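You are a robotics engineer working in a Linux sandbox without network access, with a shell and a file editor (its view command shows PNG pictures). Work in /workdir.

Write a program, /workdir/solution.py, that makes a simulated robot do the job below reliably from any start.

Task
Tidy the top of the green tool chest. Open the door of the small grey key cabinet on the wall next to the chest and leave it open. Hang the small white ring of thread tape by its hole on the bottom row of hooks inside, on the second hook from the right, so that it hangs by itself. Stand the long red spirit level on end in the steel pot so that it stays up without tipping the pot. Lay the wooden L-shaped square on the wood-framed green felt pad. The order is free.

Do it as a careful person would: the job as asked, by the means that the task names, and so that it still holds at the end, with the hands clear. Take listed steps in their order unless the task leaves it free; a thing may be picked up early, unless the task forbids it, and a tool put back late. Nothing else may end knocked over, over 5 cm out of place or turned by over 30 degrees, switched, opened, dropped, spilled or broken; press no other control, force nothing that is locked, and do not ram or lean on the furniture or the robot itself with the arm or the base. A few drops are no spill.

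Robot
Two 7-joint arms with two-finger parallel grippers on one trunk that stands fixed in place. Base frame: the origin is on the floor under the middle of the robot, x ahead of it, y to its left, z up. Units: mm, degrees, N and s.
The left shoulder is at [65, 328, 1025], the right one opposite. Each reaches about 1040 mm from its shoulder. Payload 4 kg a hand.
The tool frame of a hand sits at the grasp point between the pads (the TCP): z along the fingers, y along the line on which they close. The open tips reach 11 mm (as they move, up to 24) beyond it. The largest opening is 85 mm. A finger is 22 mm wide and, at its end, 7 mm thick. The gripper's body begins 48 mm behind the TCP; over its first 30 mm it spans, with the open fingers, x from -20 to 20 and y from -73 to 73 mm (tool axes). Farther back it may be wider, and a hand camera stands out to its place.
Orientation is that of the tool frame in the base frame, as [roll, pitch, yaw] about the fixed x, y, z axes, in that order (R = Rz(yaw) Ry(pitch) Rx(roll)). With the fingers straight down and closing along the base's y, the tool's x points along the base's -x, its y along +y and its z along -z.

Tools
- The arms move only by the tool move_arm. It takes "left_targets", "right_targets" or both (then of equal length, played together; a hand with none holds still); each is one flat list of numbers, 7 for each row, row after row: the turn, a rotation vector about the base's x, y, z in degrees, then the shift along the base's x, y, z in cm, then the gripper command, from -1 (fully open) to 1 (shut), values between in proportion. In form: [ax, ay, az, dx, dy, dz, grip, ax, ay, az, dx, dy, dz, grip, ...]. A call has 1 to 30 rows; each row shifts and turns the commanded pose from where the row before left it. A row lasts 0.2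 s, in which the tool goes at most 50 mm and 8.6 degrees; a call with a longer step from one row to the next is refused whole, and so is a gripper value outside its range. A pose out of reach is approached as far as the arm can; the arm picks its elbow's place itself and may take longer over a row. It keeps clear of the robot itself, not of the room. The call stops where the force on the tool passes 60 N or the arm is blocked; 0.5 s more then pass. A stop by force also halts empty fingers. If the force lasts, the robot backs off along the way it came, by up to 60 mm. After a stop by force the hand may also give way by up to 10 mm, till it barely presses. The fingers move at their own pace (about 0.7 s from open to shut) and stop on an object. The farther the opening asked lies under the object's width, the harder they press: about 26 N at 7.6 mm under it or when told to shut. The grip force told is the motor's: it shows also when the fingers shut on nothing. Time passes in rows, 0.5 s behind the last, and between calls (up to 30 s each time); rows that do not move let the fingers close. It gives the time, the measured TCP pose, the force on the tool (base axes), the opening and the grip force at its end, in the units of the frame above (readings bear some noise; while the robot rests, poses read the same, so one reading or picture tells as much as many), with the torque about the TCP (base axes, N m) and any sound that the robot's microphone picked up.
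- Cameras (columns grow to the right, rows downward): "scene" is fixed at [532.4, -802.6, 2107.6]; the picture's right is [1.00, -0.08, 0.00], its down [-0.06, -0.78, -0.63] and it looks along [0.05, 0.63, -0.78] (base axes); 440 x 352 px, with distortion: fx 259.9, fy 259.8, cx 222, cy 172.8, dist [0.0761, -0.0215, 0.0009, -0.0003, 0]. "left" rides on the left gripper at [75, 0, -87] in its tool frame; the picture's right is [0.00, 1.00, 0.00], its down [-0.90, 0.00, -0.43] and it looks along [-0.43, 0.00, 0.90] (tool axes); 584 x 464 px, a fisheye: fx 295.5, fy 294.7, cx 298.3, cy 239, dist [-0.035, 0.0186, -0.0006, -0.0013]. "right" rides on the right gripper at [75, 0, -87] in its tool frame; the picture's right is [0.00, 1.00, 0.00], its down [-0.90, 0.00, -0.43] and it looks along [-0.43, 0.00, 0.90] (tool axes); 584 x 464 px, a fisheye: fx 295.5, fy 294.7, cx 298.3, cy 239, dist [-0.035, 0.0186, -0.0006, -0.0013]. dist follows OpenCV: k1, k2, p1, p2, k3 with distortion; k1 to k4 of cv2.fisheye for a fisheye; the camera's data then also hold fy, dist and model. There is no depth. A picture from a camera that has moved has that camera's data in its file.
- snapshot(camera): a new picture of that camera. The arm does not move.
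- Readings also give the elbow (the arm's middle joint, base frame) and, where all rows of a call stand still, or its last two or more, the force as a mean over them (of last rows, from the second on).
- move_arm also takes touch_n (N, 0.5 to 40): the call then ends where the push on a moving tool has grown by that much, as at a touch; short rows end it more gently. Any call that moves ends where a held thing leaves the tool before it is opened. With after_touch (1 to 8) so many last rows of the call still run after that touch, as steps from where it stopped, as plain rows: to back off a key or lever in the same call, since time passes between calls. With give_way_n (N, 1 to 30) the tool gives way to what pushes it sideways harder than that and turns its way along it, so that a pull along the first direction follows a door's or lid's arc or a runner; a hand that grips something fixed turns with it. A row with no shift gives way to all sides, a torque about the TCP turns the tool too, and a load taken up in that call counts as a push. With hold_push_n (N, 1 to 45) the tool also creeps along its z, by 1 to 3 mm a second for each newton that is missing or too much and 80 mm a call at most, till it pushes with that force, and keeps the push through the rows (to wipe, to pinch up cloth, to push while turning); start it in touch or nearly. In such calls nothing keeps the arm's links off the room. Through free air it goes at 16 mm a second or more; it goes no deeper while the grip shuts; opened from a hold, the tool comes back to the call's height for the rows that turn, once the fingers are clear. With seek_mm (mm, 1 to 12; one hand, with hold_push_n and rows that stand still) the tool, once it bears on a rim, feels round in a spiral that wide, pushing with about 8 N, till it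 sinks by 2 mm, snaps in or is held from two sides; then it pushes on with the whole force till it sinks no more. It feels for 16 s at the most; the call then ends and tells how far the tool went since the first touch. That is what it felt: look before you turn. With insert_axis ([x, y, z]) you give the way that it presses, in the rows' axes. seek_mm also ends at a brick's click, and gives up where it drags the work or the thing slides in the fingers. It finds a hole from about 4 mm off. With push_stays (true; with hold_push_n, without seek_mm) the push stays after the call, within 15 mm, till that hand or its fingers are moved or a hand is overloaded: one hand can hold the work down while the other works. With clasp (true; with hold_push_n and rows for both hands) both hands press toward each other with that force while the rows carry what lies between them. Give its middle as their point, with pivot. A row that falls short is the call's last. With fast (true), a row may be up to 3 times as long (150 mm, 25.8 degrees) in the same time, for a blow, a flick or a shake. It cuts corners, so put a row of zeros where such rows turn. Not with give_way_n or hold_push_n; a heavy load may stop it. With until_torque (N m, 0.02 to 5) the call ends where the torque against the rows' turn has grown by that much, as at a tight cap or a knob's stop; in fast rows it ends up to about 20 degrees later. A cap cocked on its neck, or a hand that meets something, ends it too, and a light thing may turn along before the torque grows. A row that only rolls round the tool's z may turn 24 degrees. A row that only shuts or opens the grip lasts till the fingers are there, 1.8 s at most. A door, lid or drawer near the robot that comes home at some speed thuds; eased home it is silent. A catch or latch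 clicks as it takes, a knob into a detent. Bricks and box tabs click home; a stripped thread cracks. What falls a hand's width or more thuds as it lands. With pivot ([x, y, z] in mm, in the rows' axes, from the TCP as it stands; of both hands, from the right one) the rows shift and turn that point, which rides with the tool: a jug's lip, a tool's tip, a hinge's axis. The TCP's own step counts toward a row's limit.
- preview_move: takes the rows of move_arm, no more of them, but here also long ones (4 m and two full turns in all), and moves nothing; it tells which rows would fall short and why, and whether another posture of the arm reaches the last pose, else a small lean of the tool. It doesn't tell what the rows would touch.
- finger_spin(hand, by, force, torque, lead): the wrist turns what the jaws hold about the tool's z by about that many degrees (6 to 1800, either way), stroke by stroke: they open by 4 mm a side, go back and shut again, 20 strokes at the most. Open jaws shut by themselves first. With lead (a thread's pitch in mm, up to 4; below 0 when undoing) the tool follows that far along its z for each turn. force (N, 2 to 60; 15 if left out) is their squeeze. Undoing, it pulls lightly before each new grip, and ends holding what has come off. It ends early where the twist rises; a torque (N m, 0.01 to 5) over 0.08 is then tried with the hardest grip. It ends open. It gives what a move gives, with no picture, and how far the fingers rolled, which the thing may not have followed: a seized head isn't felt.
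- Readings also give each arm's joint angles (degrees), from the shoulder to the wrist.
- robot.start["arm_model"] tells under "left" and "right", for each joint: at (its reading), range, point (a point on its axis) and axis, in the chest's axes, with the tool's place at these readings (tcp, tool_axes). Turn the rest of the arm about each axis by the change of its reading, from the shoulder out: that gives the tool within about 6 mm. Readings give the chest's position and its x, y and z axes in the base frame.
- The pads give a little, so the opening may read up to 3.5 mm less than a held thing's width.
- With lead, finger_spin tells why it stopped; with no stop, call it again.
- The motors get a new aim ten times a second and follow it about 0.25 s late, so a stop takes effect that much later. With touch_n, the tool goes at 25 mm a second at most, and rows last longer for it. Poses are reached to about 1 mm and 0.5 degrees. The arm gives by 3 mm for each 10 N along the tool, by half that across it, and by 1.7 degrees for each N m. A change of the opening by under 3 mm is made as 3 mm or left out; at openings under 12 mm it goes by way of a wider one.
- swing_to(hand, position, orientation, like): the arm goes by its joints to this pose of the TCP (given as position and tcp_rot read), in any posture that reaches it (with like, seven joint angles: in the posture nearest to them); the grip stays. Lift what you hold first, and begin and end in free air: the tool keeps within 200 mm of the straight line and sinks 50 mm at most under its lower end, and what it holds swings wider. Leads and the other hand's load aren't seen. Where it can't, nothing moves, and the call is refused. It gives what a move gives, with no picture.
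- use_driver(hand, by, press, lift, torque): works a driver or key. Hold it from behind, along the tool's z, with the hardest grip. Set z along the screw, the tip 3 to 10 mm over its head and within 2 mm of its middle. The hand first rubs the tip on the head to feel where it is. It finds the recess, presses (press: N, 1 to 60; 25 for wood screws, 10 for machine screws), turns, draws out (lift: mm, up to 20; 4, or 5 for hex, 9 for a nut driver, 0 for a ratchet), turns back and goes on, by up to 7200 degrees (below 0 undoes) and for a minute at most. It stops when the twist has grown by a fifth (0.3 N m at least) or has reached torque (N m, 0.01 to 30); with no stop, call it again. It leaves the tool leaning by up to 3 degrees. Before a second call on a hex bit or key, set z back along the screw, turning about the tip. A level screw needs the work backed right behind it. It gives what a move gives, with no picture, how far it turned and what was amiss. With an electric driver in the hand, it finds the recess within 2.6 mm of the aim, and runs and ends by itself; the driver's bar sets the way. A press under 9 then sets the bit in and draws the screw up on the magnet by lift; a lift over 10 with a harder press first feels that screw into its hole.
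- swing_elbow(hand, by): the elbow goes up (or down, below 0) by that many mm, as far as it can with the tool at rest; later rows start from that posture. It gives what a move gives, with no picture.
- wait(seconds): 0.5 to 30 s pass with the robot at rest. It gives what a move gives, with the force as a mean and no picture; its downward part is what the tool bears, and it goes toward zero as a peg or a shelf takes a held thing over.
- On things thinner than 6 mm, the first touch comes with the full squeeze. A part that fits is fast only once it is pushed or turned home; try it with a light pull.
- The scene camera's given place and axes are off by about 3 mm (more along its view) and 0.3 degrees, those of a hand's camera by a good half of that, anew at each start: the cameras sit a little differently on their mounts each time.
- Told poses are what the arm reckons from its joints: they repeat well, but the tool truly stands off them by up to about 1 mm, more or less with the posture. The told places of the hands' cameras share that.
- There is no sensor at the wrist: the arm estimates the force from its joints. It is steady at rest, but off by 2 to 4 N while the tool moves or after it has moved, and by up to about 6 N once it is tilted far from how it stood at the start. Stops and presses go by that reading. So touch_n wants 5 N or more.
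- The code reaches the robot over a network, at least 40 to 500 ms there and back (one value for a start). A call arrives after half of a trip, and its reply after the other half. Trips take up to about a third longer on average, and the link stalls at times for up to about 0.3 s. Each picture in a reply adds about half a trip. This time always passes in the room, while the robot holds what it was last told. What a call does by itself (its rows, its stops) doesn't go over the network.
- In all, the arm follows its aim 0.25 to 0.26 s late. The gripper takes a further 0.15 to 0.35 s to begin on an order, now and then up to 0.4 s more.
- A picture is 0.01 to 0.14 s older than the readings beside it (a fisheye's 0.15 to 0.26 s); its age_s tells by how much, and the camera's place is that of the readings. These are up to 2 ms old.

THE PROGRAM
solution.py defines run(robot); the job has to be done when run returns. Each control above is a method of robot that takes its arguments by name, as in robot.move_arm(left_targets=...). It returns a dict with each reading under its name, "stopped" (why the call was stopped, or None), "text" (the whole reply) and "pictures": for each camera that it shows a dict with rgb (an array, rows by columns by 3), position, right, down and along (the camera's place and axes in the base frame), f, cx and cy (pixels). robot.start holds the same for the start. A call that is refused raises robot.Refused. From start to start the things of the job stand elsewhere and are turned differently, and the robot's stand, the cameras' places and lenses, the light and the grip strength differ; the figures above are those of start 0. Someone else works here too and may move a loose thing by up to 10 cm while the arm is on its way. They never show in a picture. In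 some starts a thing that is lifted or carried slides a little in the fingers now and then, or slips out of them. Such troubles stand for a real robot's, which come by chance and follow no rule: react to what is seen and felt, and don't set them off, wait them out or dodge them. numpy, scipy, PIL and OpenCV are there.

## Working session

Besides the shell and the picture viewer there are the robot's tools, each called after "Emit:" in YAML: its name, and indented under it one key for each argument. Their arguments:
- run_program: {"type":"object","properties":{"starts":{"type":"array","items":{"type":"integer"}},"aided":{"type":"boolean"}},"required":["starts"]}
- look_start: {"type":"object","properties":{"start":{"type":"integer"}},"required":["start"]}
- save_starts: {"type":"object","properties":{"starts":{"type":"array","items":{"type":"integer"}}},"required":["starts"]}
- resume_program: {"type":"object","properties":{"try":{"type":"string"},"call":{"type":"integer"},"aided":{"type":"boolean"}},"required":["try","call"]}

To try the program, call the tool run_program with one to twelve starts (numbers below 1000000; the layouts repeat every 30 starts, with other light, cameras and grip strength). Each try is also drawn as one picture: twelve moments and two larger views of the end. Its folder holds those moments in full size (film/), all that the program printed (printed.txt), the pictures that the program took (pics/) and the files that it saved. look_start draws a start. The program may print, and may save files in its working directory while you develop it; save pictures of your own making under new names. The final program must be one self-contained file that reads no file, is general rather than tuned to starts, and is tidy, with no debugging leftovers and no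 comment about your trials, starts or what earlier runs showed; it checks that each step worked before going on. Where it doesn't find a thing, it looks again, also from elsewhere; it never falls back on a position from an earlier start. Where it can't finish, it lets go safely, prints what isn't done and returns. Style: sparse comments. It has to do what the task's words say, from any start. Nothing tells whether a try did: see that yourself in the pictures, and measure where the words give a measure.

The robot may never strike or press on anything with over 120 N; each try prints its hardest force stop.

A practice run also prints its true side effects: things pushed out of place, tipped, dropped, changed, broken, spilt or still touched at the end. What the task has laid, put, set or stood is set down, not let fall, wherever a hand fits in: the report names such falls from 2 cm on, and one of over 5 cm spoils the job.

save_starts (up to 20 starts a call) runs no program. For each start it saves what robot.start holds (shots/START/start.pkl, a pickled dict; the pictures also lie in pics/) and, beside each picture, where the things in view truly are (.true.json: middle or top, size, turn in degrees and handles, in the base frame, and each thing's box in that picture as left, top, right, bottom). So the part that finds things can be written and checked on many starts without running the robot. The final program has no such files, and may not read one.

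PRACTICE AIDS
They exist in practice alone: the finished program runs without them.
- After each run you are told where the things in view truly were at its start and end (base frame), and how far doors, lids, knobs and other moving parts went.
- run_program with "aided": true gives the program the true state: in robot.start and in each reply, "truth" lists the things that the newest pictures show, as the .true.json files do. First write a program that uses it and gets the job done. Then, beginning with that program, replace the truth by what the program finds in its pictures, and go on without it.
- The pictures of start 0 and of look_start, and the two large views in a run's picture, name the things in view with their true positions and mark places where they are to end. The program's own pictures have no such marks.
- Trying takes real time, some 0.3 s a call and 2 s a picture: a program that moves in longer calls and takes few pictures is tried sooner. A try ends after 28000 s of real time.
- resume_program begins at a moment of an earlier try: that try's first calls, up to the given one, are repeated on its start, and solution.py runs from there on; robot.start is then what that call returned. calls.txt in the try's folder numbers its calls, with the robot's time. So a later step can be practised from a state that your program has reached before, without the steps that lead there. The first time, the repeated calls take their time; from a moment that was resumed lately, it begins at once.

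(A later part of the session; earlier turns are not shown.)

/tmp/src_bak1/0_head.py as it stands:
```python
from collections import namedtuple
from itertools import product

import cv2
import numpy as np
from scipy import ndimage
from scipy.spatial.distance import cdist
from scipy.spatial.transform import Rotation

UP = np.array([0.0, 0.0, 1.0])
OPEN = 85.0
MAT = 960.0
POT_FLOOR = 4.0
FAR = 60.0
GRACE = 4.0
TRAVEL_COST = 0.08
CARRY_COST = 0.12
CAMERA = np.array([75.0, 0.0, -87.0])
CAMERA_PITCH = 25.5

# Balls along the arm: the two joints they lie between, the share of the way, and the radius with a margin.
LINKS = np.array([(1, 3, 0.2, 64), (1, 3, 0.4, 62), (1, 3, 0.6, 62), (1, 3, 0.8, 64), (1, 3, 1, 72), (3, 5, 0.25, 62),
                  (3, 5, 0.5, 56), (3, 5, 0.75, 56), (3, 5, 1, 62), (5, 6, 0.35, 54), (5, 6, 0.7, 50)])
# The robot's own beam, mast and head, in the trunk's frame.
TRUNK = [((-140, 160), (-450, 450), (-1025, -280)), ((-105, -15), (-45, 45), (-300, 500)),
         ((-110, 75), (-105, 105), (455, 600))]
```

```bash
cd /workdir; cat src/0_head.py src/a_kin.py src/b_view.py src/c_motion.py
```

```text
from collections import namedtuple
from contextlib import contextmanager
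from functools import partial
from itertools import product

import cv2
import numpy as np
from scipy import ndimage
from scipy.spatial.distance import cdist
from scipy.spatial.transform import Rotation

UP = np.array([0.0, 0.0, 1.0])
OPEN = 85.0
MAT = 960.0
PAD_HEIGHT = 18.0
POT_FLOOR = 4.0
FAR = 60.0
GRACE = 4.0
TRAVEL_COST = 0.08
CARRY_COST = 0.12
REGRASP_COST = 400.0
CAMERA = np.array([75.0, 0.0, -87.0])
CAMERA_PITCH = 25.5

# Balls along the arm: the two joints they lie between, the share of the way, and the radius with a margin.
LINKS = np.array([(1, 3, 0.2, 64), (1, 3, 0.4, 62), (1, 3, 0.6, 62), (1, 3, 0.8, 64), (1, 3, 1, 72), (3, 5, 0.25, 62),
                  (3, 5, 0.5, 56), (3, 5, 0.75, 56), (3, 5, 1, 62), (5, 6, 0.35, 54), (5, 6, 0.7, 50)])
# The robot's own beam, mast and head, in the trunk's frame.
TRUNK = [((-140, 160), (-450, 450), (-1025, -280)), ((-105, -15), (-45, 45), (-300, 500)),
         ((-110, 75), (-105, 105), (455, 600))]


def unit(v):
    v = np.asarray(v, float)
    return v / np.linalg.norm(v, axis=-1, keepdims=True)


def turn(axis, degrees):
    return Rotation.from_rotvec(unit(axis) * np.radians(degrees)).as_matrix()


def pose(R=np.eye(3), p=(0, 0, 0)):
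    T = np.eye(4)
    T[:3, :3], T[:3, 3] = R, p
    return T


def flat_pose(x, y, z, yaw):
    return pose(turn(UP, yaw), (x, y, z))


def inv(T):
    return pose(T[:3, :3].T, -T[:3, :3].T @ T[:3, 3])


def apply(T, points):
    return np.asarray(points, float) @ T[:3, :3].T + T[:3, 3]


def shifted(T, by):
    return pose(T[:3, :3], T[:3, 3] + by)


def tool_axes(z, x):
    z = unit(z)
    x = unit(x - np.dot(x, z) * z)
    return np.column_stack([x, np.cross(z, x), z])


def roll_pitch_yaw(R):
    yaw = np.degrees(np.arctan2(R[1, 0], R[0, 0]))
    R = turn(UP, -yaw) @ R
    return np.r_[np.degrees(np.arctan2([-R[1, 2], -R[2, 0]], [R[1, 1], R[0, 0]])), yaw]


def gap(A, B):
    """Shift (mm) and rotation vector (degrees) that lead from pose A to pose B."""
    return B[:3, 3] - A[:3, 3], Rotation.from_matrix(B[:3, :3] @ A[:3, :3].T).as_rotvec(degrees=True)


def close(A, B, mm, degrees=180):
    shift, rotation = gap(A, B)
    return np.linalg.norm(shift) <= mm and np.linalg.norm(rotation) <= degrees


def between(A, B, mm, degrees):
    d, r = gap(A, B)
    n = max(1, int(np.ceil(max(np.linalg.norm(d) / mm, np.linalg.norm(r) / degrees))))
    return [pose(Rotation.from_rotvec(r * k / n, degrees=True).as_matrix() @ A[:3, :3], A[:3, 3] + d * k / n)
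            for k in range(1, n + 1)]


def spin(axis, angles):
    K = np.cross(np.eye(3), axis)
    a = np.radians(angles)[:, None, None]
    return np.eye(3) + np.sin(a) * K + (1 - np.cos(a)) * (K @ K)


def zyz(R, sign):
    b = sign * np.arccos(np.clip(R[:, 2, 2], -1, 1))
    a = np.arctan2(sign * R[:, 1, 2], sign * R[:, 0, 2])
    c = np.arctan2(sign * R[:, 2, 1], -sign * R[:, 2, 0])
    return np.degrees(np.column_stack([a, b, c]))


class Kinematics:
    """One arm as a chain of screw axes, taken back to its upright zero posture."""

    def __init__(self, model, chest):
        T = np.eye(4)
        points, axes = [], []
        for p, a, q in zip(apply(chest, model["point"]), unit(model["axis"]) @ chest[:3, :3].T, model["at"]):
            points.append(apply(T, p))
            axes.append(T[:3, :3] @ a)
            R = turn(a, -q)
            T = T @ pose(R, p - R @ p)
        self.points, self.axes = np.array(points), np.array(axes)
        tool = Rotation.from_matrix(np.array(model["tool_axes"]).T).as_matrix()
        self.tool = T @ chest @ pose(tool, model["tcp"])
        self.low, self.high = np.array(model["range"]).T
        self.signs = np.sign(self.axes.sum(1))
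        self.shoulder = np.r_[self.points[0, :2], self.points[1, 2]]
        self.upper = self.points[3, 2] - self.points[1, 2]
        self.fore = self.points[5, 2] - self.points[3, 2]
        self.hand = self.tool[2, 3] - self.points[5, 2]

    def chain(self, q):
        """Joint points, joint axes, tool axes and TCP for a batch of postures."""
        q = np.atleast_2d(q)
        R = np.tile(np.eye(3), (len(q), 1, 1))
        p = np.tile(self.points[0], (len(q), 1))
        P, A = [], []
        for i, link in enumerate(np.diff(np.vstack([self.points, self.tool[:3, 3]]), axis=0)):
            P.append(p)
            A.append(R @ self.axes[i])
            R = R @ spin(self.axes[i], q[:, i])
            p = p + R @ link
        return np.stack(P, 1), np.stack(A, 1), R @ self.tool[:3, :3], p

    def forward(self, q):
        _, _, R, p = self.chain(q)
        return pose(R[0], p[0])

    def margin(self, q):
        return np.minimum(q - self.low, self.high - q).min(-1)

    def reaches(self, T):
        return np.linalg.norm(T[:3, 3] - self.hand * T[:3, 2] - self.shoulder) < self.upper + self.fore - 3

    def track(self, q, T, rounds=4):
        """The postures next to q that reach T (one pose or one each), and how far they miss it."""
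        q = np.array(np.atleast_2d(q), float)
        for k in range(rounds + 1):
            P, A, R, p = self.chain(q)
            D = T[..., :3, :3] @ R.transpose(0, 2, 1)
            r = np.column_stack([D[:, 2, 1] - D[:, 1, 2], D[:, 0, 2] - D[:, 2, 0], D[:, 1, 0] - D[:, 0, 1]]) / 2
            e = np.hstack([(T[..., :3, 3] - p) / 300, r])
            if k < rounds:
                J = np.concatenate([np.cross(A, p[:, None] - P) / 300, A], 2)
                step = J @ np.linalg.solve(J.transpose(0, 2, 1) @ J + 2e-4 * np.eye(6), e[:, :, None])
                q += np.clip(np.degrees(step[:, :, 0]), -15, 15)
        return q, np.linalg.norm(e, axis=1) * 300

    def postures(self, T, count=36):
        """Postures that reach T, all round the elbow's circle and on every branch."""
        wrist = T[:3, 3] - self.hand * T[:3, 2] - self.shoulder
        d = np.linalg.norm(wrist)
        bend = (d * d - self.upper ** 2 - self.fore ** 2) / (2 * self.upper * self.fore)
        if abs(bend) >= 1:
            return np.zeros((0, 7))
        w = wrist / d
        u = unit(UP - w[2] * w)
        swivel = np.linspace(-np.pi, np.pi, count, endpoint=False)[:, None]
        out = np.cos(swivel) * u + np.sin(swivel) * np.cross(w, u)
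        c = (self.upper ** 2 + d * d - self.fore ** 2) / (2 * self.upper * d)
        s = np.sqrt(1 - c * c)
        z, x = c * w + s * out, s * w - c * out
        upper = np.stack([x, np.cross(z, x), z], 2)
        elbow = np.degrees(np.arccos(bend))
        rest = (upper @ turn([0, 1, 0], elbow)).transpose(0, 2, 1) @ T[:3, :3] @ self.tool[:3, :3].T
        q = np.vstack([np.column_stack([zyz(upper, a), np.full(count, elbow), zyz(rest, b)])
                       for a in (1, -1) for b in (1, -1)]) * self.signs
        q = q[self.margin(q) > 0]
        if len(q):
            q, miss = self.track(q, T)
            q = q[(miss < 0.5) & (self.margin(q) > 0)]
        return q


def ramp(values, low, high):
    return np.clip((values - low) / (high - low), 0, 1)


class View:
    """A picture with its camera, and the parts of the robot that stood in its way."""

    def __init__(self, picture, blockers=()):
        self.blockers = list(blockers)
        axes = Rotation.from_matrix(np.column_stack([picture["right"], picture["down"], picture["along"]]))
        self.pose = pose(axes.as_matrix(), picture["position"])
        self.eye = self.pose[:3, 3]
        self.focal = np.array([picture["f"], picture.get("fy", picture["f"])])
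        self.centre = np.array([picture["cx"], picture["cy"]])
        self.dist = np.array(picture.get("dist", np.zeros(5)), float)
        self.fisheye = picture.get("model") == "fisheye"
        rgb = cv2.GaussianBlur(np.asarray(picture["rgb"], np.float32), None, 0.7)
        lit = rgb[rgb.min(2) > 20]
        self.rgb = rgb / np.median(lit / lit.mean(1, keepdims=True), 0)
        r, g, b = np.moveaxis(self.rgb, 2, 0)
        self.channels = {"light": (g + b) / 2, "red": r - g, "green": 2 * (g - r), "warm": r - b + (g + b) / 4,
                         "slate": 3 * cv2.GaussianBlur(g + b - 2 * r, None, 0.8) - g / 2}

    def project(self, points):
        x, y, z = np.moveaxis((np.asarray(points, float) - self.eye) @ self.pose[:3, :3], -1, 0)
        d = self.dist
        if self.fisheye:
            r = np.hypot(x, y) + 1e-9
            t = np.arctan2(r, z)
            t2 = t * t
            s = t * (1 + t2 * (d[0] + t2 * (d[1] + t2 * (d[2] + t2 * d[3])))) / r
            return np.stack([x * s, y * s], -1) * self.focal + self.centre
        x, y = x / np.maximum(z, 1), y / np.maximum(z, 1)
        r2 = x * x + y * y
        s = 1 + r2 * (d[0] + r2 * (d[1] + r2 * d[4]))
        u = x * s + 2 * d[2] * x * y + d[3] * (r2 + 2 * x * x)
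        v = y * s + d[2] * (r2 + 2 * y * y) + 2 * d[3] * x * y
        return np.stack([u, v], -1) * self.focal + self.centre

    def sees(self, points, solids=()):
        uv = self.project(points)
        seen = unit(points - self.eye) @ self.pose[:3, 2] > (0.54 if self.fisheye else 0.62)
        seen &= (uv > 3).all(-1) & (uv < np.array(self.rgb.shape[1::-1]) - 4).all(-1)
        for solid in self.blockers + list(solids):
            seen[seen] = ~solid.blocks(self.eye, points[seen], 1.5)
        return seen


def sample(image, uv):
    return ndimage.map_coordinates(image, [uv[..., 1], uv[..., 0]], order=1, mode="nearest")


class Trouble(Exception):
    pass


class Solid:
    """A box in some frame or, with a radius and no extent in x and y, a cylinder along its z."""

    def __init__(self, frame, x, y, z, radius=0.0):
        low, high = np.array([x, y, z], float).T
        self.local = inv(frame @ pose(p=(low + high) / 2))
        self.half, self.radius = (high - low) / 2, radius

    def distance(self, points):
        x, y, z = np.abs(self.local[:3, :3] @ points.reshape(-1, 3).T + self.local[:3, 3:]) - self.half[:, None]
        flat = signed_length(x, y) - self.radius
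        return signed_length(flat, z).reshape(points.shape[:-1])

    def blocks(self, eye, points, grow=0.0):
        """Which of the points it hides from the eye."""
        e = apply(self.local, eye)
        d = apply(self.local, points) - e + 1e-7
        half = self.half + [self.radius, self.radius, 0] + grow
        a, b = (-half - e) / d, (half - e) / d
        enter, leave = np.minimum(a, b).max(-1), np.maximum(a, b).min(-1)
        if self.radius:
            square = d[..., 0] ** 2 + d[..., 1] ** 2
            middle = -(d[..., :2] @ e[:2]) / square
            span = np.sqrt(np.maximum(middle ** 2 - (e[:2] @ e[:2] - half[0] ** 2) / square, 0))
            enter, leave = np.maximum(enter, middle - span), np.minimum(leave, middle + span)
        return np.maximum(enter, 0) < np.minimum(leave, 1)


def signed_length(a, b):
    return np.sqrt(np.maximum(a, 0) ** 2 + np.maximum(b, 0) ** 2) + np.minimum(np.maximum(a, b), 0)


def spare(centres, radii, solids, balls=None):
    """The least free space round each row of balls, up to FAR."""
    least = np.full(len(centres), FAR)
    if not centres.size:
        return least
    low, high = centres.min((0, 1)), centres.max((0, 1))
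    middle, extent = (low + high) / 2, np.linalg.norm(high - low) / 2 + radii.max() + FAR
    for solid in solids:
        if solid.distance(middle) < extent:
            least = np.minimum(least, (solid.distance(centres) - radii).min(1))
    if balls is not None:
        for *point, radius in balls[np.linalg.norm(balls[:, :3] - middle, axis=1) - balls[:, 3] < extent]:
            least = np.minimum(least, (np.linalg.norm(centres - point, axis=2) - radii).min(1) - radius)
    return least


def finger_reach(width):
    return np.sqrt(57.15 ** 2 - (width / 2 - 5.4) ** 2) - 32.5


def finger_balls(width):
    tip = finger_reach(width)
    return np.array([(x, side * (width / 2 + 4), tip - back, 6.5)
                     for side in (1, -1) for x in (-5.5, 5.5) for back in (5.5, 17, 29)])


def gripper_balls(width):
    linkage = [(width / 2 + 13, finger_reach(width) - 50, 19), (50, -66, 25), (17, -68, 24), (45, -90, 24)]
    return np.array([(0, side * y, z, r) for side in (1, -1) for y, z, r in linkage]
                    + [(-38, 0, -100, 29), (55, 27, -148, 27), (55, -27, -148, 27), (0, 0, -108, 42), (0, 0, -145, 47),
                       (80, 0, -100, 25), (48, 0, -112, 22)])


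def link_balls(joints):
    first, second, share, radii = LINKS.T
    share = share[:, None]
    return joints[:, first.astype(int)] * (1 - share) + joints[:, second.astype(int)] * share, radii


def carried(balls, R, p):
    return p[:, None] + balls[:, :3] @ R.transpose(0, 2, 1), balls[:, 3]


class Space:
    """What one arm has to keep clear of. Fingers and load may touch the solids named in `touch`."""

    def __init__(self, kin, solids, other=None, width=OPEN, load=None, touch=()):
        self.kin, self.other = kin, other
        self.solids = [s for group in solids.values() for s in group]
        self.untouched = [s for name, group in solids.items() if name not in touch for s in group]
        self.column = Solid(pose(p=kin.shoulder), (0, 0), (0, 0), (-300, 45), 60)
        self.body = gripper_balls(width)
        self.tips = finger_balls(width) if load is None else np.vstack([finger_balls(width), load])

    def hand(self, R, p):
        return np.minimum(spare(*carried(self.body, R, p), self.solids + [self.column], self.other),
                          spare(*carried(self.tips, R, p), self.untouched + [self.column], self.other))

    def links(self, joints, R, p):
        centres, radii = link_balls(joints)
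        least = spare(centres, radii, self.solids, self.other)
        outer, sizes = carried(np.vstack([self.body[-7:], self.tips[::3]]), R, p)
        for k in (0, 2, 4):
            least = np.minimum(least, (np.linalg.norm(outer - centres[:, k:k + 1], axis=2) - sizes).min(1) - radii[k])
        return least

    def __call__(self, q):
        joints, _, R, p = self.kin.chain(q)
        return np.minimum(self.hand(R, p), self.links(joints, R, p))


class Stroke:
    """Straight tool moves from `first` through legs of (pose, space), with a cost of its own."""

    def __init__(self, arm, first, legs, cost=0.0, **notes):
        self.arm, self.first, self.legs, self.cost = arm, first, legs, cost
        self.__dict__.update(notes)

    def steps(self):
        poses = [self.first]
        for k, (T, space) in enumerate(self.legs):
            poses = poses[-1:] + between(poses[-1], T, 25, 6)
            yield np.array(poses[k > 0:]), space

    def rehearse(self, q=None):
        """Costs, first and last postures of the ways in which the arm can do this, best first."""
        kin = self.arm.kin
        nothing = np.zeros(0), np.zeros((0, 7)), np.zeros((0, 7))
        if not all(kin.reaches(T) for T in [self.first] + [T for T, _ in self.legs]):
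            return nothing
        steps = list(self.steps())
        hand, grace = FAR, 0 if q is None else GRACE
        for Ts, space in steps:
            hand = min(hand, space.hand(Ts[:, :3, :3], Ts[:, :3, 3]).min())
            if hand < -grace:
                return nothing
        q = first = kin.postures(self.first) if q is None else np.atleast_2d(q)
        worst = np.zeros(len(q))
        for Ts, space in steps:
            for T in Ts:
                if not len(q):
                    return nothing
                before = q
                q, miss = kin.track(q, T, 3)
                joints, _, R, p = kin.chain(q)
                room, margin, pace = space.links(joints, R, p), kin.margin(q), np.abs(q - before).max(1)
                worst = np.maximum(worst, np.maximum(40 - room, 0) + 1.5 * np.maximum(20 - margin, 0)
                                   + 1.5 * np.maximum(28 - q[:, 3], 0) + np.maximum(pace - 12, 0))
                good = (miss < 1.5) & (room > -grace) & (margin > 5 - grace) & (pace < 30)
                q, first, worst = q[good], first[good], worst[good]
        order = np.argsort(worst)
        return worst[order] + self.cost + 1.5 * max(15 - hand, 0), first[order], q[order]

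    def check(self):
        """The poses of the stroke, provided that the arm can make it from where it stands."""
        lead_in = Stroke(self.arm, self.arm.tcp, [(self.first, self.legs[0][1])] + self.legs)
        if not len(lead_in.rehearse(self.arm.q)[0]):
            raise Trouble(f"the {self.arm.name} arm has no room for its next move")
        return [self.first] + [T for T, _ in self.legs]


Plan = namedtuple("Plan", "cost stroke firsts last")


def best_strokes(strokes, start=None, weight=TRAVEL_COST):
    """The cheapest Plan, counting the way from `start` or from where the arm is; None if no stroke can be made."""
    best = None
    for stroke in sorted(strokes, key=lambda s: s.cost):
        if best and stroke.cost + 8 > best.cost:
            break
        costs, first, last = stroke.rehearse()
        costs = costs + weight * np.linalg.norm(first - (stroke.arm.q if start is None else start), axis=1)
        order = np.argsort(costs)
        if len(order) and (not best or costs[order[0]] < best.cost):
            order = order[costs[order] < costs[order[0]] + 8][:6]
            best = Plan(costs[order[0]], stroke, first[order], last[order[0]])
    return best


class Router:
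    """Finds joint moves from a posture to one of several goals, by growing a tree from either side."""

    def __init__(self, space, start, goals, shunned, rng):
        self.space, self.shunned, self.rng = space, shunned, rng
        self.ends = np.vstack([start, goals])
        self.tight = space(self.ends) - 1

    def advance(self, a, b, margin):
        """The share of each way from a to b that is free. Close to a tight end less room is asked."""
        a, b = np.broadcast_arrays(np.atleast_2d(a), b)
        counts = (np.abs(b - a).sum(1) / 6).astype(int) + 1
        way, share = np.repeat(np.arange(len(a)), counts), np.concatenate([np.arange(1, n + 1) / n for n in counts])
        q = a[way] + share[:, None] * (b - a)[way]
        away = cdist(q, self.ends, "chebyshev")
        blocked = self.space(q) < np.minimum(margin, (self.tight + 0.6 * away).min(1))
        blocked |= cdist(q, self.shunned, "chebyshev").min(1, initial=np.inf) < np.minimum(20, away.min(1))
        free = np.ones(len(a))
        np.minimum.at(free, way[blocked], (share - 1 / counts[way])[blocked])
        return free

    def connect(self, margin, rounds):
        kin, rng = self.space.kin, self.rng
        q, parent = self.ends, np.arange(len(self.ends))
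        side, fresh = parent > 0, parent[1:]
        for k in range(rounds):
            distances = cdist(q[fresh], q) + 1e6 * (side[fresh, None] == side)
            order = np.argsort(distances.min(1))[:8]
            a, b = fresh[order], distances.argmin(1)[order]
            joined = np.flatnonzero(self.advance(q[a], q[b], margin) == 1)
            if len(joined):
                path = sorted([a[joined[0]], b[joined[0]]], key=lambda node: side[node])
                while parent[path[0]] != path[0]:
                    path.insert(0, parent[path[0]])
                while parent[path[-1]] != path[-1]:
                    path.append(parent[path[-1]])
                return q[path]
            aims = rng.choice(q, 40) + rng.normal(size=(40, 7)) * rng.uniform(10, 35 + 3 * k, (40, 1))
            aims = np.clip(aims, kin.low + [8, 8, 8, 15, 8, 8, 8], kin.high - 8)
            near = (cdist(aims, q) + 1e6 * (side == k % 2)).argmin(1)
            share = self.advance(q[near], aims, margin)[:, None]
            grown = share[:, 0] > 0
            fresh = np.r_[0, len(q) + np.arange(grown.sum())]
            q = np.vstack([q, (q[near] + np.where(share < 1, 0.8 * share, 1) * (aims - q[near]))[grown]])
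            parent, side = np.r_[parent, near[grown]], np.r_[side, side[near[grown]]]
        return None

    def shorten(self, path, margin):
        for k in range(12):
            last = np.flatnonzero(np.r_[1, self.advance(path[0], path[2:], margin) == 1]).max() if len(path) > 2 else 0
            path = np.delete(path, np.arange(1, last + 1), 0)[::-1]
            for n in range(1, len(path) - 1):
                a, via, b = path[n - 1:n + 2]
                options = via + ((a + b) / 2 - via) * self.rng.uniform(0, 1, (10, 7)) ** self.rng.uniform(0.3, 3, (10, 1))
                options = options[(self.advance(a, options, margin) == 1) & (self.advance(b, options, margin) == 1)]
                path[n] = min([via, *options], key=lambda q: np.linalg.norm(q - a) + np.linalg.norm(q - b))
        return path

    def route(self):
        for margin, rounds in ((35, 12), (25, 20), (12, 40)):
            path = self.connect(margin, rounds)
            if path is not None:
                path = self.shorten(path, margin)
                return [piece for a, b in zip(path, path[1:])
                        for piece in np.linspace(a, b, int(np.abs(a - b).max() / 55) + 2)[1:]]
        return None


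class Arm:
    def __init__(self, name, kin):
        self.name, self.kin = name, kin
        self.width = OPEN
        self.load = None
        self.settled = False
        self.lens_error = np.zeros(3)

    def read(self, reply):
        self.q = np.array(reply[self.name + "_joint angles"], float)
        self.tcp = pose(Rotation.from_euler("xyz", reply[self.name + "_tcp_rot"], degrees=True).as_matrix(),
                        reply[self.name + "_position"])
        self.opening = reply[self.name + "_opening"]
        if self.load:
            self.load.pose = self.tcp @ self.load.grip

    def balls(self, q=None, loaded=True):
        joints, _, R, p = self.kin.chain(self.q if q is None else q)
        hand = np.vstack([gripper_balls(self.opening), finger_balls(self.opening)[::3]])
        if loaded and self.load:
            hand = np.vstack([hand, self.load.balls_at(self.load.grip)])
        return np.vstack([np.column_stack([c[0], r]) for c, r in (link_balls(joints), carried(hand, R, p))])


class Mover:
    """Moves the arms among the solids known so far. An arm that isn't `settled` makes way for the other."""

    def __init__(self, robot):
        self.robot = robot
        start = robot.start
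        trunk = pose(np.array(start["chest axes"], float).T, start["chest position"])
        self.arms = [Arm(name, Kinematics(start["arm_model"][name], trunk)) for name in ("left", "right")]
        self.solids = {"trunk": [Solid(trunk, *box) for box in TRUNK]}
        self.work_zones = []
        self.rng = np.random.default_rng(0)
        self.read(start)

    def read(self, reply):
        for arm in self.arms:
            arm.read(reply)
        return reply["stopped"]

    def other(self, arm):
        return self.arms[self.arms[0] is arm]

    def space(self, arm, width, load=None, touch=(), **changed):
        other = self.other(arm)
        solids = {**self.solids, **changed,
                  "other shoulder": [Solid(pose(p=other.kin.shoulder), (0, 0), (0, 0), (-300, 60), 65)]}
        return Space(arm.kin, solids, other.balls() if other.settled or other.load else None, width, load, touch)

    def present_space(self, arm, **changed):
        return self.space(arm, arm.opening, arm.load.balls_at(arm.load.grip) if arm.load else None, **changed)

    def rows(self, arm, rows, **options):
        command = float(np.clip(1 - 2 * arm.width / OPEN, -1, 1))
        flat = [float(v) for shift, rotation in rows for v in (*rotation, *(np.asarray(shift) / 10), command)]
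        return self.read(self.robot.move_arm(**{arm.name + "_targets": flat}, **options))

    def grip(self, arm, width):
        if arm.width != width:
            arm.width = width
            self.rows(arm, [(np.zeros(3), np.zeros(3))] * 3)

    def follow(self, arm, *targets, mm=25, degrees=5, **options):
        """Straight moves through the targets; tells why the arm stopped early, if it did."""
        poses = [arm.tcp]
        for T in targets:
            poses += between(poses[-1], T, mm, degrees)
        rows = [gap(a, b) for a, b in zip(poses, poses[1:])]
        for k in range(0, len(rows), 30):
            stopped = self.rows(arm, rows[k:k + 30], **options)
            if stopped:
                return stopped
        return None

    def move(self, arm, *targets, **options):
        stopped = self.follow(arm, *targets, **options)
        if stopped or not close(arm.tcp, targets[-1], 8):
            raise Trouble(f"the {arm.name} arm did not get where it was sent ({stopped or 'short'})")

    @contextmanager
    def or_back_to(self, arm, *poses):
        """In case of trouble the tool draws back through these poses."""
        try:
            yield
        except Trouble:
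            self.follow(arm, *poses, mm=12)
            raise

    def swing(self, arm, q, depth=0):
        """A move by the joints, in halves where the robot refuses it whole."""
        T = arm.kin.forward(q)
        try:
            stopped = self.read(self.robot.swing_to(hand=arm.name, position=T[:3, 3].tolist(), like=q.tolist(),
                                                    orientation=roll_pitch_yaw(T[:3, :3]).tolist()))
        except self.robot.Refused:
            return depth < 2 and self.swing(arm, (arm.q + q) / 2, depth + 1) and self.swing(arm, q, depth + 1)
        if stopped:
            raise Trouble(f"the {arm.name} arm was stopped on its way ({stopped})")
        return True

    def drive(self, arm, goals):
        """Brings the arm to one of the postures, by a new route whenever it strays or is refused."""
        shunned = np.zeros((0, 7))
        for _ in range(6):
            space = self.present_space(arm)
            space.other = self.other(arm).balls()
            path = Router(space, arm.q, goals, shunned, self.rng).route()
            if path is None:
                break
            for q in path:
                if not self.swing(arm, q):
                    shunned = np.vstack([shunned, (arm.q + 2 * q) / 3])
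                    break
                if q is path[-1]:
                    return
                if np.abs(arm.q - q).max() > 12:
                    break
        raise Trouble(f"the {arm.name} arm found no way")

    def park(self, arm, keep_off):
        """Takes an arm out of the work zones and off the given postures of the other arm."""
        other = self.other(arm)
        space = self.present_space(arm, zones=self.work_zones)
        space.other = np.vstack([other.balls(q) for q in (other.q, *keep_off)])
        if space(arm.q)[0] < 25:
            q = arm.q[None]
            for spread in (60, 40, 25, 15):
                tried = self.rng.choice(q, 2000) + self.rng.normal(size=(2000, 7)) * spread
                q = np.vstack([q, np.clip(tried, arm.kin.low + 20, arm.kin.high - 20)])
                q = q[np.argsort(np.linalg.norm(q - arm.q, axis=1) - 5 * space(q))[:12]]
            self.drive(arm, q[:4])
        arm.settled = True

    def travel(self, plan):
        arm = plan.stroke.arm
        other = self.other(arm)
        if not (other.settled or other.load):
            self.park(other, (plan.firsts[0], plan.last))
        arm.settled = False
        self.drive(arm, plan.firsts)
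        return arm
```

```bash
cd /workdir; cat src/d_shapes.py src/e_sight.py
```

```text
# How an edge looks: a step down to the outside, a step either way, a bright line, a line of either shade.
STEP, SEAM, RIDGE, WIRE = range(4)


def circle(radius, count, centre=(0, 0)):
    a = np.linspace(0, 2 * np.pi, count, endpoint=False)
    return np.column_stack([np.cos(a), np.sin(a)]) * radius + centre


def rectangle(x, y):
    return np.array([(x[0], y[0]), (x[1], y[0]), (x[1], y[1]), (x[0], y[1])], float)


def edge(p, q, face, other_face, out, kind, spacing):
    """Samples of a straight edge: place, direction, the normals of its two faces, its outward side, its kind."""
    p, q = np.array(p, float), np.array(q, float)
    n = max(1, round(np.linalg.norm(q - p) / spacing))
    return [np.array([p + (q - p) * (k + 0.5) / n, unit(q - p), face, other_face, out, (kind, 0, 0)]) for k in range(n)]


def sides(outline):
    outline = np.array(outline, float)
    ahead = np.roll(outline, -1, 0)
    normals = np.cross(np.pad(unit(ahead - outline), ((0, 0), (0, 1))), UP)
    return zip(outline, ahead, normals, np.roll(normals, 1, 0))


def prism(outline, low, high, spacing=6, kind=STEP):
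    rows = []
    for p, q, side, before in sides(outline):
        rows += edge((*p, high), (*q, high), UP, side, side + UP, kind, spacing)
        rows += edge((*p, low), (*q, low), -UP, side, side - UP, kind, spacing)
        rows += edge((*p, low), (*p, high), before, side, before + side, kind, spacing)
    return rows


def mark(outline, z, up=1, spacing=6, kind=STEP):
    """The outline of a darker patch on a face."""
    return [row for p, q, side, _ in sides(outline)
            for row in edge((*p, z), (*q, z), up * UP, 0 * UP, -side, kind, spacing)]


class Shape:
    """The edges of a body as they show in one colour channel, and the boxes that fill it."""

    def __init__(self, edges, boxes, channel="light", contrast=12):
        self.edges, self.boxes, self.channel, self.contrast = np.array(edges), boxes, channel, contrast

    def solids(self, T):
        return [Solid(T, *box) for box in self.boxes]

    def showing(self, T, view, solids):
        """Places, directions, outward sides and kinds of the edges that stand out in the view."""
        points, vectors = apply(T, self.edges[:, 0]), self.edges[:, 1:5] @ T[:3, :3].T
        facing = (vectors[:, 1:3] * unit(view.eye - points)[:, None]).sum(2) > 0.02
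        keep = facing[:, 0] != facing[:, 1]
        keep[keep] = view.sees(points[keep], solids)
        for solid in self.solids(T):
            keep[keep] = ~solid.blocks(view.eye, points[keep], -0.8)
        return points[keep], vectors[keep, 0], vectors[keep, 3], self.edges[keep, 5, 0].astype(int)


def rail_edges(z):
    """A rail at this height with its row of wire hooks."""
    front = np.array([-1.0, 0, 0])
    rows = [row for side in (1, -1)
            for row in edge((68.5, -20, z + 10 * side), (68.5, -278, z + 10 * side), front, 0 * front, side * UP, SEAM, 8)]
    for y in HOOKS:
        wire = [(x, y, z + dz) for x, dz in HOOK_WIRE]
        for p, q in zip(wire, wire[1:]):
            rows += edge(p, q, front, 0 * front, (0, 1, 0), WIRE, 1.5)
    return rows


def finger_edges(side):
    """The light strip along an open finger, and the far edges of its pad."""
    x, y = np.eye(3)[:2] * [[1], [side]]
    inner, outer, pad = side * 43.9, side * 49.05, side * 42.5
    lines = [((11, inner, -25), (11, inner, 10), -y, STEP, 1.5), ((11, outer, -25), (11, outer, 3), y, STEP, 1.5),
             ((11, inner + side, -26.5), (11, outer - side, -26.5), -UP, STEP, 0.6),
             ((8, pad, 11), (-8, pad, 11), UP, SEAM, 1.5), ((-10.9, pad, 8), (-10.9, pad, -23), -x, SEAM, 1.5)]
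    return [row for p, q, out, kind, spacing in lines for row in edge(p, q, x, 0 * x, out, kind, spacing)]


FINGERS = Shape(finger_edges(1) + finger_edges(-1), [], contrast=6)
TAPE = Shape(prism(circle(25.9, 40), -8, 8, 4) + mark(circle(12.25, 36), 8) + mark(circle(12.25, 36), -8, -1),
             [((0, 0), (0, 0), (-8, 8), 27)])
SQUARE = Shape(prism([(-59.7, -59.7), (59.7, -59.7), (59.7, -30.3), (-30.3, -30.3), (-30.3, 59.7), (-59.7, 59.7)],
                     -8.8, 8.8, 4), [((-60, 60), (-60, -30), (-9, 9)), ((-60, -30), (-60, 60), (-9, 9))], "warm")
PAD = Shape(prism(rectangle((-90, 90), (-65, 65)), -9, 9, 8) + mark(rectangle((-81.5, 81.5), (-56.5, 56.5)), 9, 1, 8),
            [((-90, 90), (-65, 65), (-9, 7))])
POT = Shape(mark(circle(33.7, 60), 65, kind=RIDGE), [((0, 0), (0, 0), (-65, 65), 35)], contrast=6)
# The level's x runs along it, its y toward the notch of its middle vial, its z through its thickness.
LEVEL = Shape(prism([(-217, -26), (217, -26), (217, 26), (25, 26), (25, 2), (-25, 2), (-25, 26), (-217, 26)], -11, 11, 5),
              [((-225, -25), (-26, 26), (-11, 11)), ((25, 225), (-26, 26), (-11, 11)), ((-25, 25), (-26, 2), (-11, 11))],
              "red", 10)
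# The chest's origin is the middle of its mat; its y points out of its drawer side.
CHEST = Shape([row for row in prism(rectangle((-341, 341), (-229, 229)), -150, 10, 15) if row[0, 2] > -150]
              + prism(rectangle((-334, 334), (-222, 222))[::-1], 0, 10, 15),
              [((-341, 341), (-229, 229), (-900, 0)), ((-341, 341), (-229, -222), (0, 10)), ((-341, 341), (222, 229), (0, 10)),
               ((-341, -334), (-229, 229), (0, 10)), ((334, 341), (-229, 229), (0, 10))], "green", 8)
# The key cabinet's origin is the middle of its hinge; its x points into the wall, its y to the left.
RAILS = (-83, 27, 138)
HOOKS = -44.4 - 52.3 * np.arange(5)
HOOK_WIRE = [(64, -2), (64, -11), (61.5, -17), (56, -19.5), (49.5, -18), (43.5, -12)]
TARGET_HOOK = 3
KNOB = np.array([-25, -252.5, -36])
KNOB_BOX = ((-34, 0), (-272, -233), (-55, -17))
LOCK_BOX = ((-14, 0), (-265, -240), (68, 96))
LEAF_BOX = ((0, 16), (-296.5, -1), (-176, 179.3))
CASE_BOX = ((19, 80), (-299, 1), (-178, 181))
CASE_WALLS = [((19, 80), (-12, 1), (-180, 180)), ((19, 80), (-299, -286), (-180, 180)),
              ((19, 80), (-299, 1), (-180, -167)), ((19, 80), (-299, 1), (167, 180))]
LEAF = Shape(prism(rectangle(*LEAF_BOX[:2]), *LEAF_BOX[2], 8, SEAM), [LEAF_BOX], contrast=5)
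SHUT_CABINET = Shape([row for box in (LEAF_BOX, CASE_BOX) for row in prism(rectangle(*box[:2]), *box[2], 8) if row[0, 0] < 79],
                     [LEAF_BOX, CASE_BOX], "slate", 5)
HOOK_RAILS = Shape([row for z in RAILS for row in rail_edges(z)], CASE_WALLS, contrast=5)
# What stands round the chest, in its frame: three walls, the floor with its bins, lockers, the first aid cabinet.
SURROUNDINGS = [((471, 900), (-700, 2500), (-960, 2000)), ((-3000, 900), (-700, -241), (-960, 2000)),
                ((-3000, 900), (1340, 1800), (-960, 2000)), ((-3000, 900), (-700, 2500), (-1400, -320)),
                ((-2500, -497), (-300, 250), (-960, 850)), ((327, 471), (697, 1064), (278, 762)),
                ((286, 340), (718, 775), (420, 630))]
CHEST_HANDLES = [((-341, 341), (0, 262), (-900, -15)), ((-402, 0), (-200, 200), (-200, -15))]
CABINET_FROM_CHEST = (391, 559, 520)


class Fit(namedtuple("Fit", "pose share count")):
    """A pose, the share of the edge samples in view that were found at it, and their number."""

    @property
    def merit(self):
        return self.share * self.count


def find_edges(shape, T, view, solids, span):
    """For each edge sample in view: its place, its normal in the picture, and how far off along that it shows."""
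    points, along, out, kinds = shape.showing(T, view, solids)
    if not len(points):
        return points, np.zeros((0, 2)), np.zeros(0), np.zeros(0, bool)
    uv = view.project(points)
    along = unit(view.project(points + 0.2 * along) - uv + 1e-9)
    normals = along[:, ::-1] * [1, -1]
    normals *= np.where(((view.project(points + 0.2 * out) - uv) * normals).sum(1) < 0, -1, 1)[:, None]
    scale = view.focal[0] / np.linalg.norm(points - view.eye, axis=1)
    reach = np.maximum(span * scale, 2.5)
    offsets = np.arange(-np.ceil(reach.max()), np.ceil(reach.max()) + 0.1, 0.5)
    lines = uv[:, None] + offsets[:, None] * normals[:, None]

    def profile(shift):
        at = lines + (np.reshape(shift, (-1, 1)) * normals)[:, None]
        return sum(sample(view.channels[shape.channel], at + s * along[:, None]) for s in (-1.2, 1.2)) / 2

    wide = np.where(kinds < RIDGE, 1.3, np.maximum(2.2, 2.5 * scale))
    inner, outer = profile(-wide), profile(wide)
    step, ridge = inner - outer, profile(0) - (inner + outer) / 2
    response = np.choose(kinds[:, None], [step, np.abs(step), ridge - np.abs(step) / 3, np.abs(ridge)])
    peaks = (response == ndimage.maximum_filter1d(response, 3)) & (np.abs(offsets) < reach[:, None])
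    best = np.argmax(peaks * response * np.exp(-(offsets / reach[:, None]) ** 2), 1).clip(1, len(offsets) - 2)
    a, b, c = (response[np.arange(len(best)), best + k] for k in (-1, 0, 1))
    found = offsets[best] + np.clip(0.25 * (c - a) / np.maximum(2 * b - a - c, 1e-6), -0.5, 0.5)
    return points, normals, found, (b > shape.contrast) & (b >= np.maximum(a, c))


def fit(shape, T, views, freedom, solids=(), axes=np.eye(3), spans=(12, 8, 5, 3, 2)):
    """Lays the shape's edges on those in the pictures.

    `freedom` tells how far it may plausibly shift along and turn about the axes.
    """
    first, freedom, change = T, np.array(freedom, float), np.zeros(6)
    share = count = 0
    for span in spans:
        slopes, errors, clear, slack = [], [], [], []
        for view in views:
            points, normals, found, strong = find_edges(shape, T, view, solids, span)
            moves = [np.broadcast_to(a, points.shape) for a in axes.T]
            moves += [np.cross(a, points - T[:3, 3]) * np.pi / 180 for a in axes.T]
            shifts = view.project(points + 0.1 * np.array(moves)) - view.project(points)
            slopes.append(10 * (shifts * normals).sum(2).T * freedom)
            errors.append(found)
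            clear.append(strong)
            slack.append(0.6 + 0.3 * span * view.focal[0] / np.linalg.norm(points - view.eye, axis=1))
        slopes, errors, clear, slack = (np.concatenate(v) for v in (slopes, errors, clear, slack))
        if clear.sum() < 8:
            return Fit(first, 0.0, 0)
        step = np.zeros(6)
        for widen in (4, 2, 1, 1):
            weights = clear / (1 + ((errors - slopes @ step) / (widen * slack)) ** 2) ** 2 / 4
            step = np.linalg.solve(slopes.T * weights @ slopes + np.eye(6), slopes.T * weights @ errors - change)
        change += step
        shift, rotation = (change * freedom).reshape(2, 3) @ axes.T
        T = pose(Rotation.from_rotvec(rotation, degrees=True).as_matrix() @ first[:3, :3], first[:3, 3] + shift)
        count = int((clear & (np.abs(errors - slopes @ step) < 1.3 * slack)).sum())
        share = count / len(errors)
    return Fit(T, share, count)


def grid_points(frame, x, y, z, cell):
    gx, gy = np.meshgrid(np.arange(*x, cell), np.arange(*y, cell))
    return apply(frame, np.stack([gx, gy, np.full(gx.shape, z)], -1))


def plan_view(views, points, solids, likeness):
    """How much each point of a plane looks like something, with colours told relative to the darker ground."""
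    total, count = np.zeros(points.shape[:2]), np.zeros(points.shape[:2])
    for view in views:
        seen = view.sees(points, solids)
        if seen.sum() > 50:
            uv = view.project(points)
            rgb = np.array([sample(view.rgb[..., k], uv) for k in range(3)])
            total += seen * likeness(*rgb / (np.percentile(rgb[1, seen], 35) + 1))
            count += seen
    return total / np.maximum(count, 1)


def best_matches(image, stamp, yaws, cell, keep):
    """The best (x, y, yaw) for a stamp of weighted points, in mm from the image's corner."""
    size = int(np.linalg.norm(stamp[:, :2], axis=1).max() / cell) + 3
    scores = []
    for yaw in yaws:
        kernel = np.zeros((2 * size + 1, 2 * size + 1), np.float32)
        u, v = np.round(stamp[:, :2] @ turn(UP, yaw)[:2, :2].T / cell + size).astype(int).T
        np.add.at(kernel, (v, u), stamp[:, 2])
        scores.append(cv2.filter2D(image.astype(np.float32), -1, cv2.GaussianBlur(kernel, None, 0.7),
                                   borderType=cv2.BORDER_CONSTANT))
    best, which = np.max(scores, 0), np.argmax(scores, 0)
    v, u = np.nonzero(best == ndimage.maximum_filter(best, 9))
    order = np.argsort(-best[v, u])[:keep]
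    return [(u[k] * cell, v[k] * cell, yaws[which[v[k], u[k]]]) for k in order]


def top_stamp(shape, R, reach):
    """A stamp for the edges of the face that is uppermost when the shape is turned by R, and that face's height."""
    points, _, a, b, out = np.moveaxis(shape.edges[:, :5] @ R.T, 1, 0)
    height = points[:, 2].max()
    top = (points[:, 2] > height - 0.1) & (np.maximum(a[:, 2], b[:, 2]) > 0.9)
    points, out, line = points[top, :2], reach * unit(out[top, :2]), shape.edges[top, 5, 0] >= RIDGE
    stamp = np.vstack([np.column_stack([points - out, np.where(line, -0.5, 1)]), np.column_stack([points, line]),
                       np.column_stack([points + out, np.where(line, -0.5, -1)])])
    return stamp / [1, 1, top.sum()], height


def bright(r, g, b):
    return ramp(g, 1.5, 3.2)


def white(r, g, b):
    return bright(r, g, b) * ramp((r - b) / (r + b + 0.1), 0.11, 0.06)


def wood(r, g, b):
    return bright(r, g, b) * ramp((r - b) / (r + b + 0.3), 0.03, 0.07) * (1 - red(r, g, b))


def red(r, g, b):
    return ramp((r - g) / (r + g + 0.3), 0.17, 0.3)


def steel_line(r, g, b):
    return ramp(ndimage.white_tophat(b, 4) / (b + 0.3), 0.08, 0.25)


def green_or_lit(r, g, b):
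    return ramp((g - r) / (r + g + 0.25), 0.03, 0.15) + 0.2 * ramp(g, 0.45, 1.0)


def hand_solids(tcp, width):
    """The parts of a gripper that its own camera sees."""
    tip, half = finger_reach(width), width / 2
    boxes = [((-12, 12), (half - 0.5, half + 9), (tip - 40, tip + 1)),
             ((-15, 15), (half - 2, half + 30), (tip - 62, tip - 35))]
    for ends, x, r in ((((half + 6, tip - 46), (14, -80)), 20, 10), (((half + 26, tip - 50), (62, -72 - half / 2)), 13, 8)):
        boxes += [((-x, x), (y - r, y + r), (z - r, z + r)) for y, z in np.linspace(*ends, 6)]
    return [Solid(tcp, x, sorted(side * np.array(y)), z) for x, y, z in boxes for side in (1, -1)] \
        + [Solid(tcp, (-36, 36), (-45, 45), (-140, -72)), Solid(tcp, (-20, 20), (-22, 22), (-80, -54))]


def ball_solids(balls):
    return [Solid(pose(p=ball[:3]), (0, 0), (0, 0), (-0.8 * ball[3], 0.8 * ball[3]), 0.85 * ball[3]) for ball in balls]


def find_chest(views):
    """The pose of the chest's top, by its green rim round a dark mat, and whether it is beyond doubt."""
    corner = pose(p=(-300, -1500, MAT))
    image = plan_view(views, grid_points(corner, (0, 1900), (0, 3000), 6, 10), (), green_or_lit)
    rim = np.array([row[0] for row in mark(rectangle((-338, 338), (-226, 226)), 1, 1, 10)])
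    inside = grid_points(np.eye(4), (-310, 311), (-200, 201), -1, 20).reshape(-1, 3)
    stamp = np.vstack([rim / [1, 1, len(rim)], inside / [1, 1, len(inside) / 2]])
    found = []
    for x, y, yaw in best_matches(image, stamp, np.arange(0, 180, 3), 10, 6):
        T = corner @ flat_pose(x, y, 0, yaw)
        if T[:2, 1] @ T[:2, 3] > 0:
            T = T @ flat_pose(0, 0, 0, 180)
        fits = [fit(CHEST, T, [view], (30, 30, 0, 0, 0, 5), spans=(25, 15, 10, 6, 4)) for view in views]
        found.append((sum(f.merit for f in fits), max(fits, key=lambda f: f.merit).pose))
    merit, best = max(found, key=lambda f: f[0])
    rival = max([m for m, T in found if not close(T, best, 60, 10)], default=0)
    return best, merit > max(110, 1.5 * rival)


def find_on_chest(thing, chest, views, solids, pad):
    """The best fit of a thing that lies anywhere on the chest's mat or on the pad, given as solids."""
    best = Fit(None, 0.0, 0)
    for R, floor in product(thing.rests, (0, PAD_HEIGHT)[:1 + len(pad)]):
        stamp, height = top_stamp(thing.shape, R, 4)
        points = grid_points(chest, (-380, 380), (-270, 270), floor + 2 * height, 2.5)
        image = plan_view(views, points, solids, thing.likeness)
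        for x, y, yaw in best_matches(image, stamp, thing.yaws, 2.5, 5):
            foot = apply(chest, (x - 380, y - 270, 5))
            if any(solid.distance(foot) < 0 for solid in pad) == (floor > 0):
                T = chest @ flat_pose(x - 380, y - 270, floor + height, yaw) @ pose(R)
                found = fit(thing.shape, T, views, (20, 20, 0, 0, 0, 10 * (len(thing.yaws) > 1)), solids)
                edges = apply(found.pose, thing.shape.edges[:, 0])
                if found.merit > best.merit and all(solid.distance(edges).min() > -5 for solid in solids):
                    best = found
    return best


def find_clutter(chest, views, solids):
    """Low boxes round whatever else lies on the mat."""
    points = grid_points(chest, (-320, 320), (-208, 208), 15, 4)
    image = plan_view(views, points, solids, bright)
    for solid in solids:
        image[solid.distance(points) < 16] = 0
    mask = cv2.morphologyEx((image > 0.5).astype(np.uint8), cv2.MORPH_OPEN, np.ones((3, 3), np.uint8))
    boxes = []
    for contour in cv2.findContours(mask, cv2.RETR_EXTERNAL, cv2.CHAIN_APPROX_SIMPLE)[0]:
        (x, y), (w, h), yaw = cv2.minAreaRect(contour)
        if cv2.contourArea(contour) > 25:
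            boxes.append(Solid(chest @ flat_pose(4 * x - 320, 4 * y - 208, 0, yaw),
                               (-2 * w - 4, 2 * w + 4), (-2 * h - 4, 2 * h + 4), (0, 32)))
    return boxes
```

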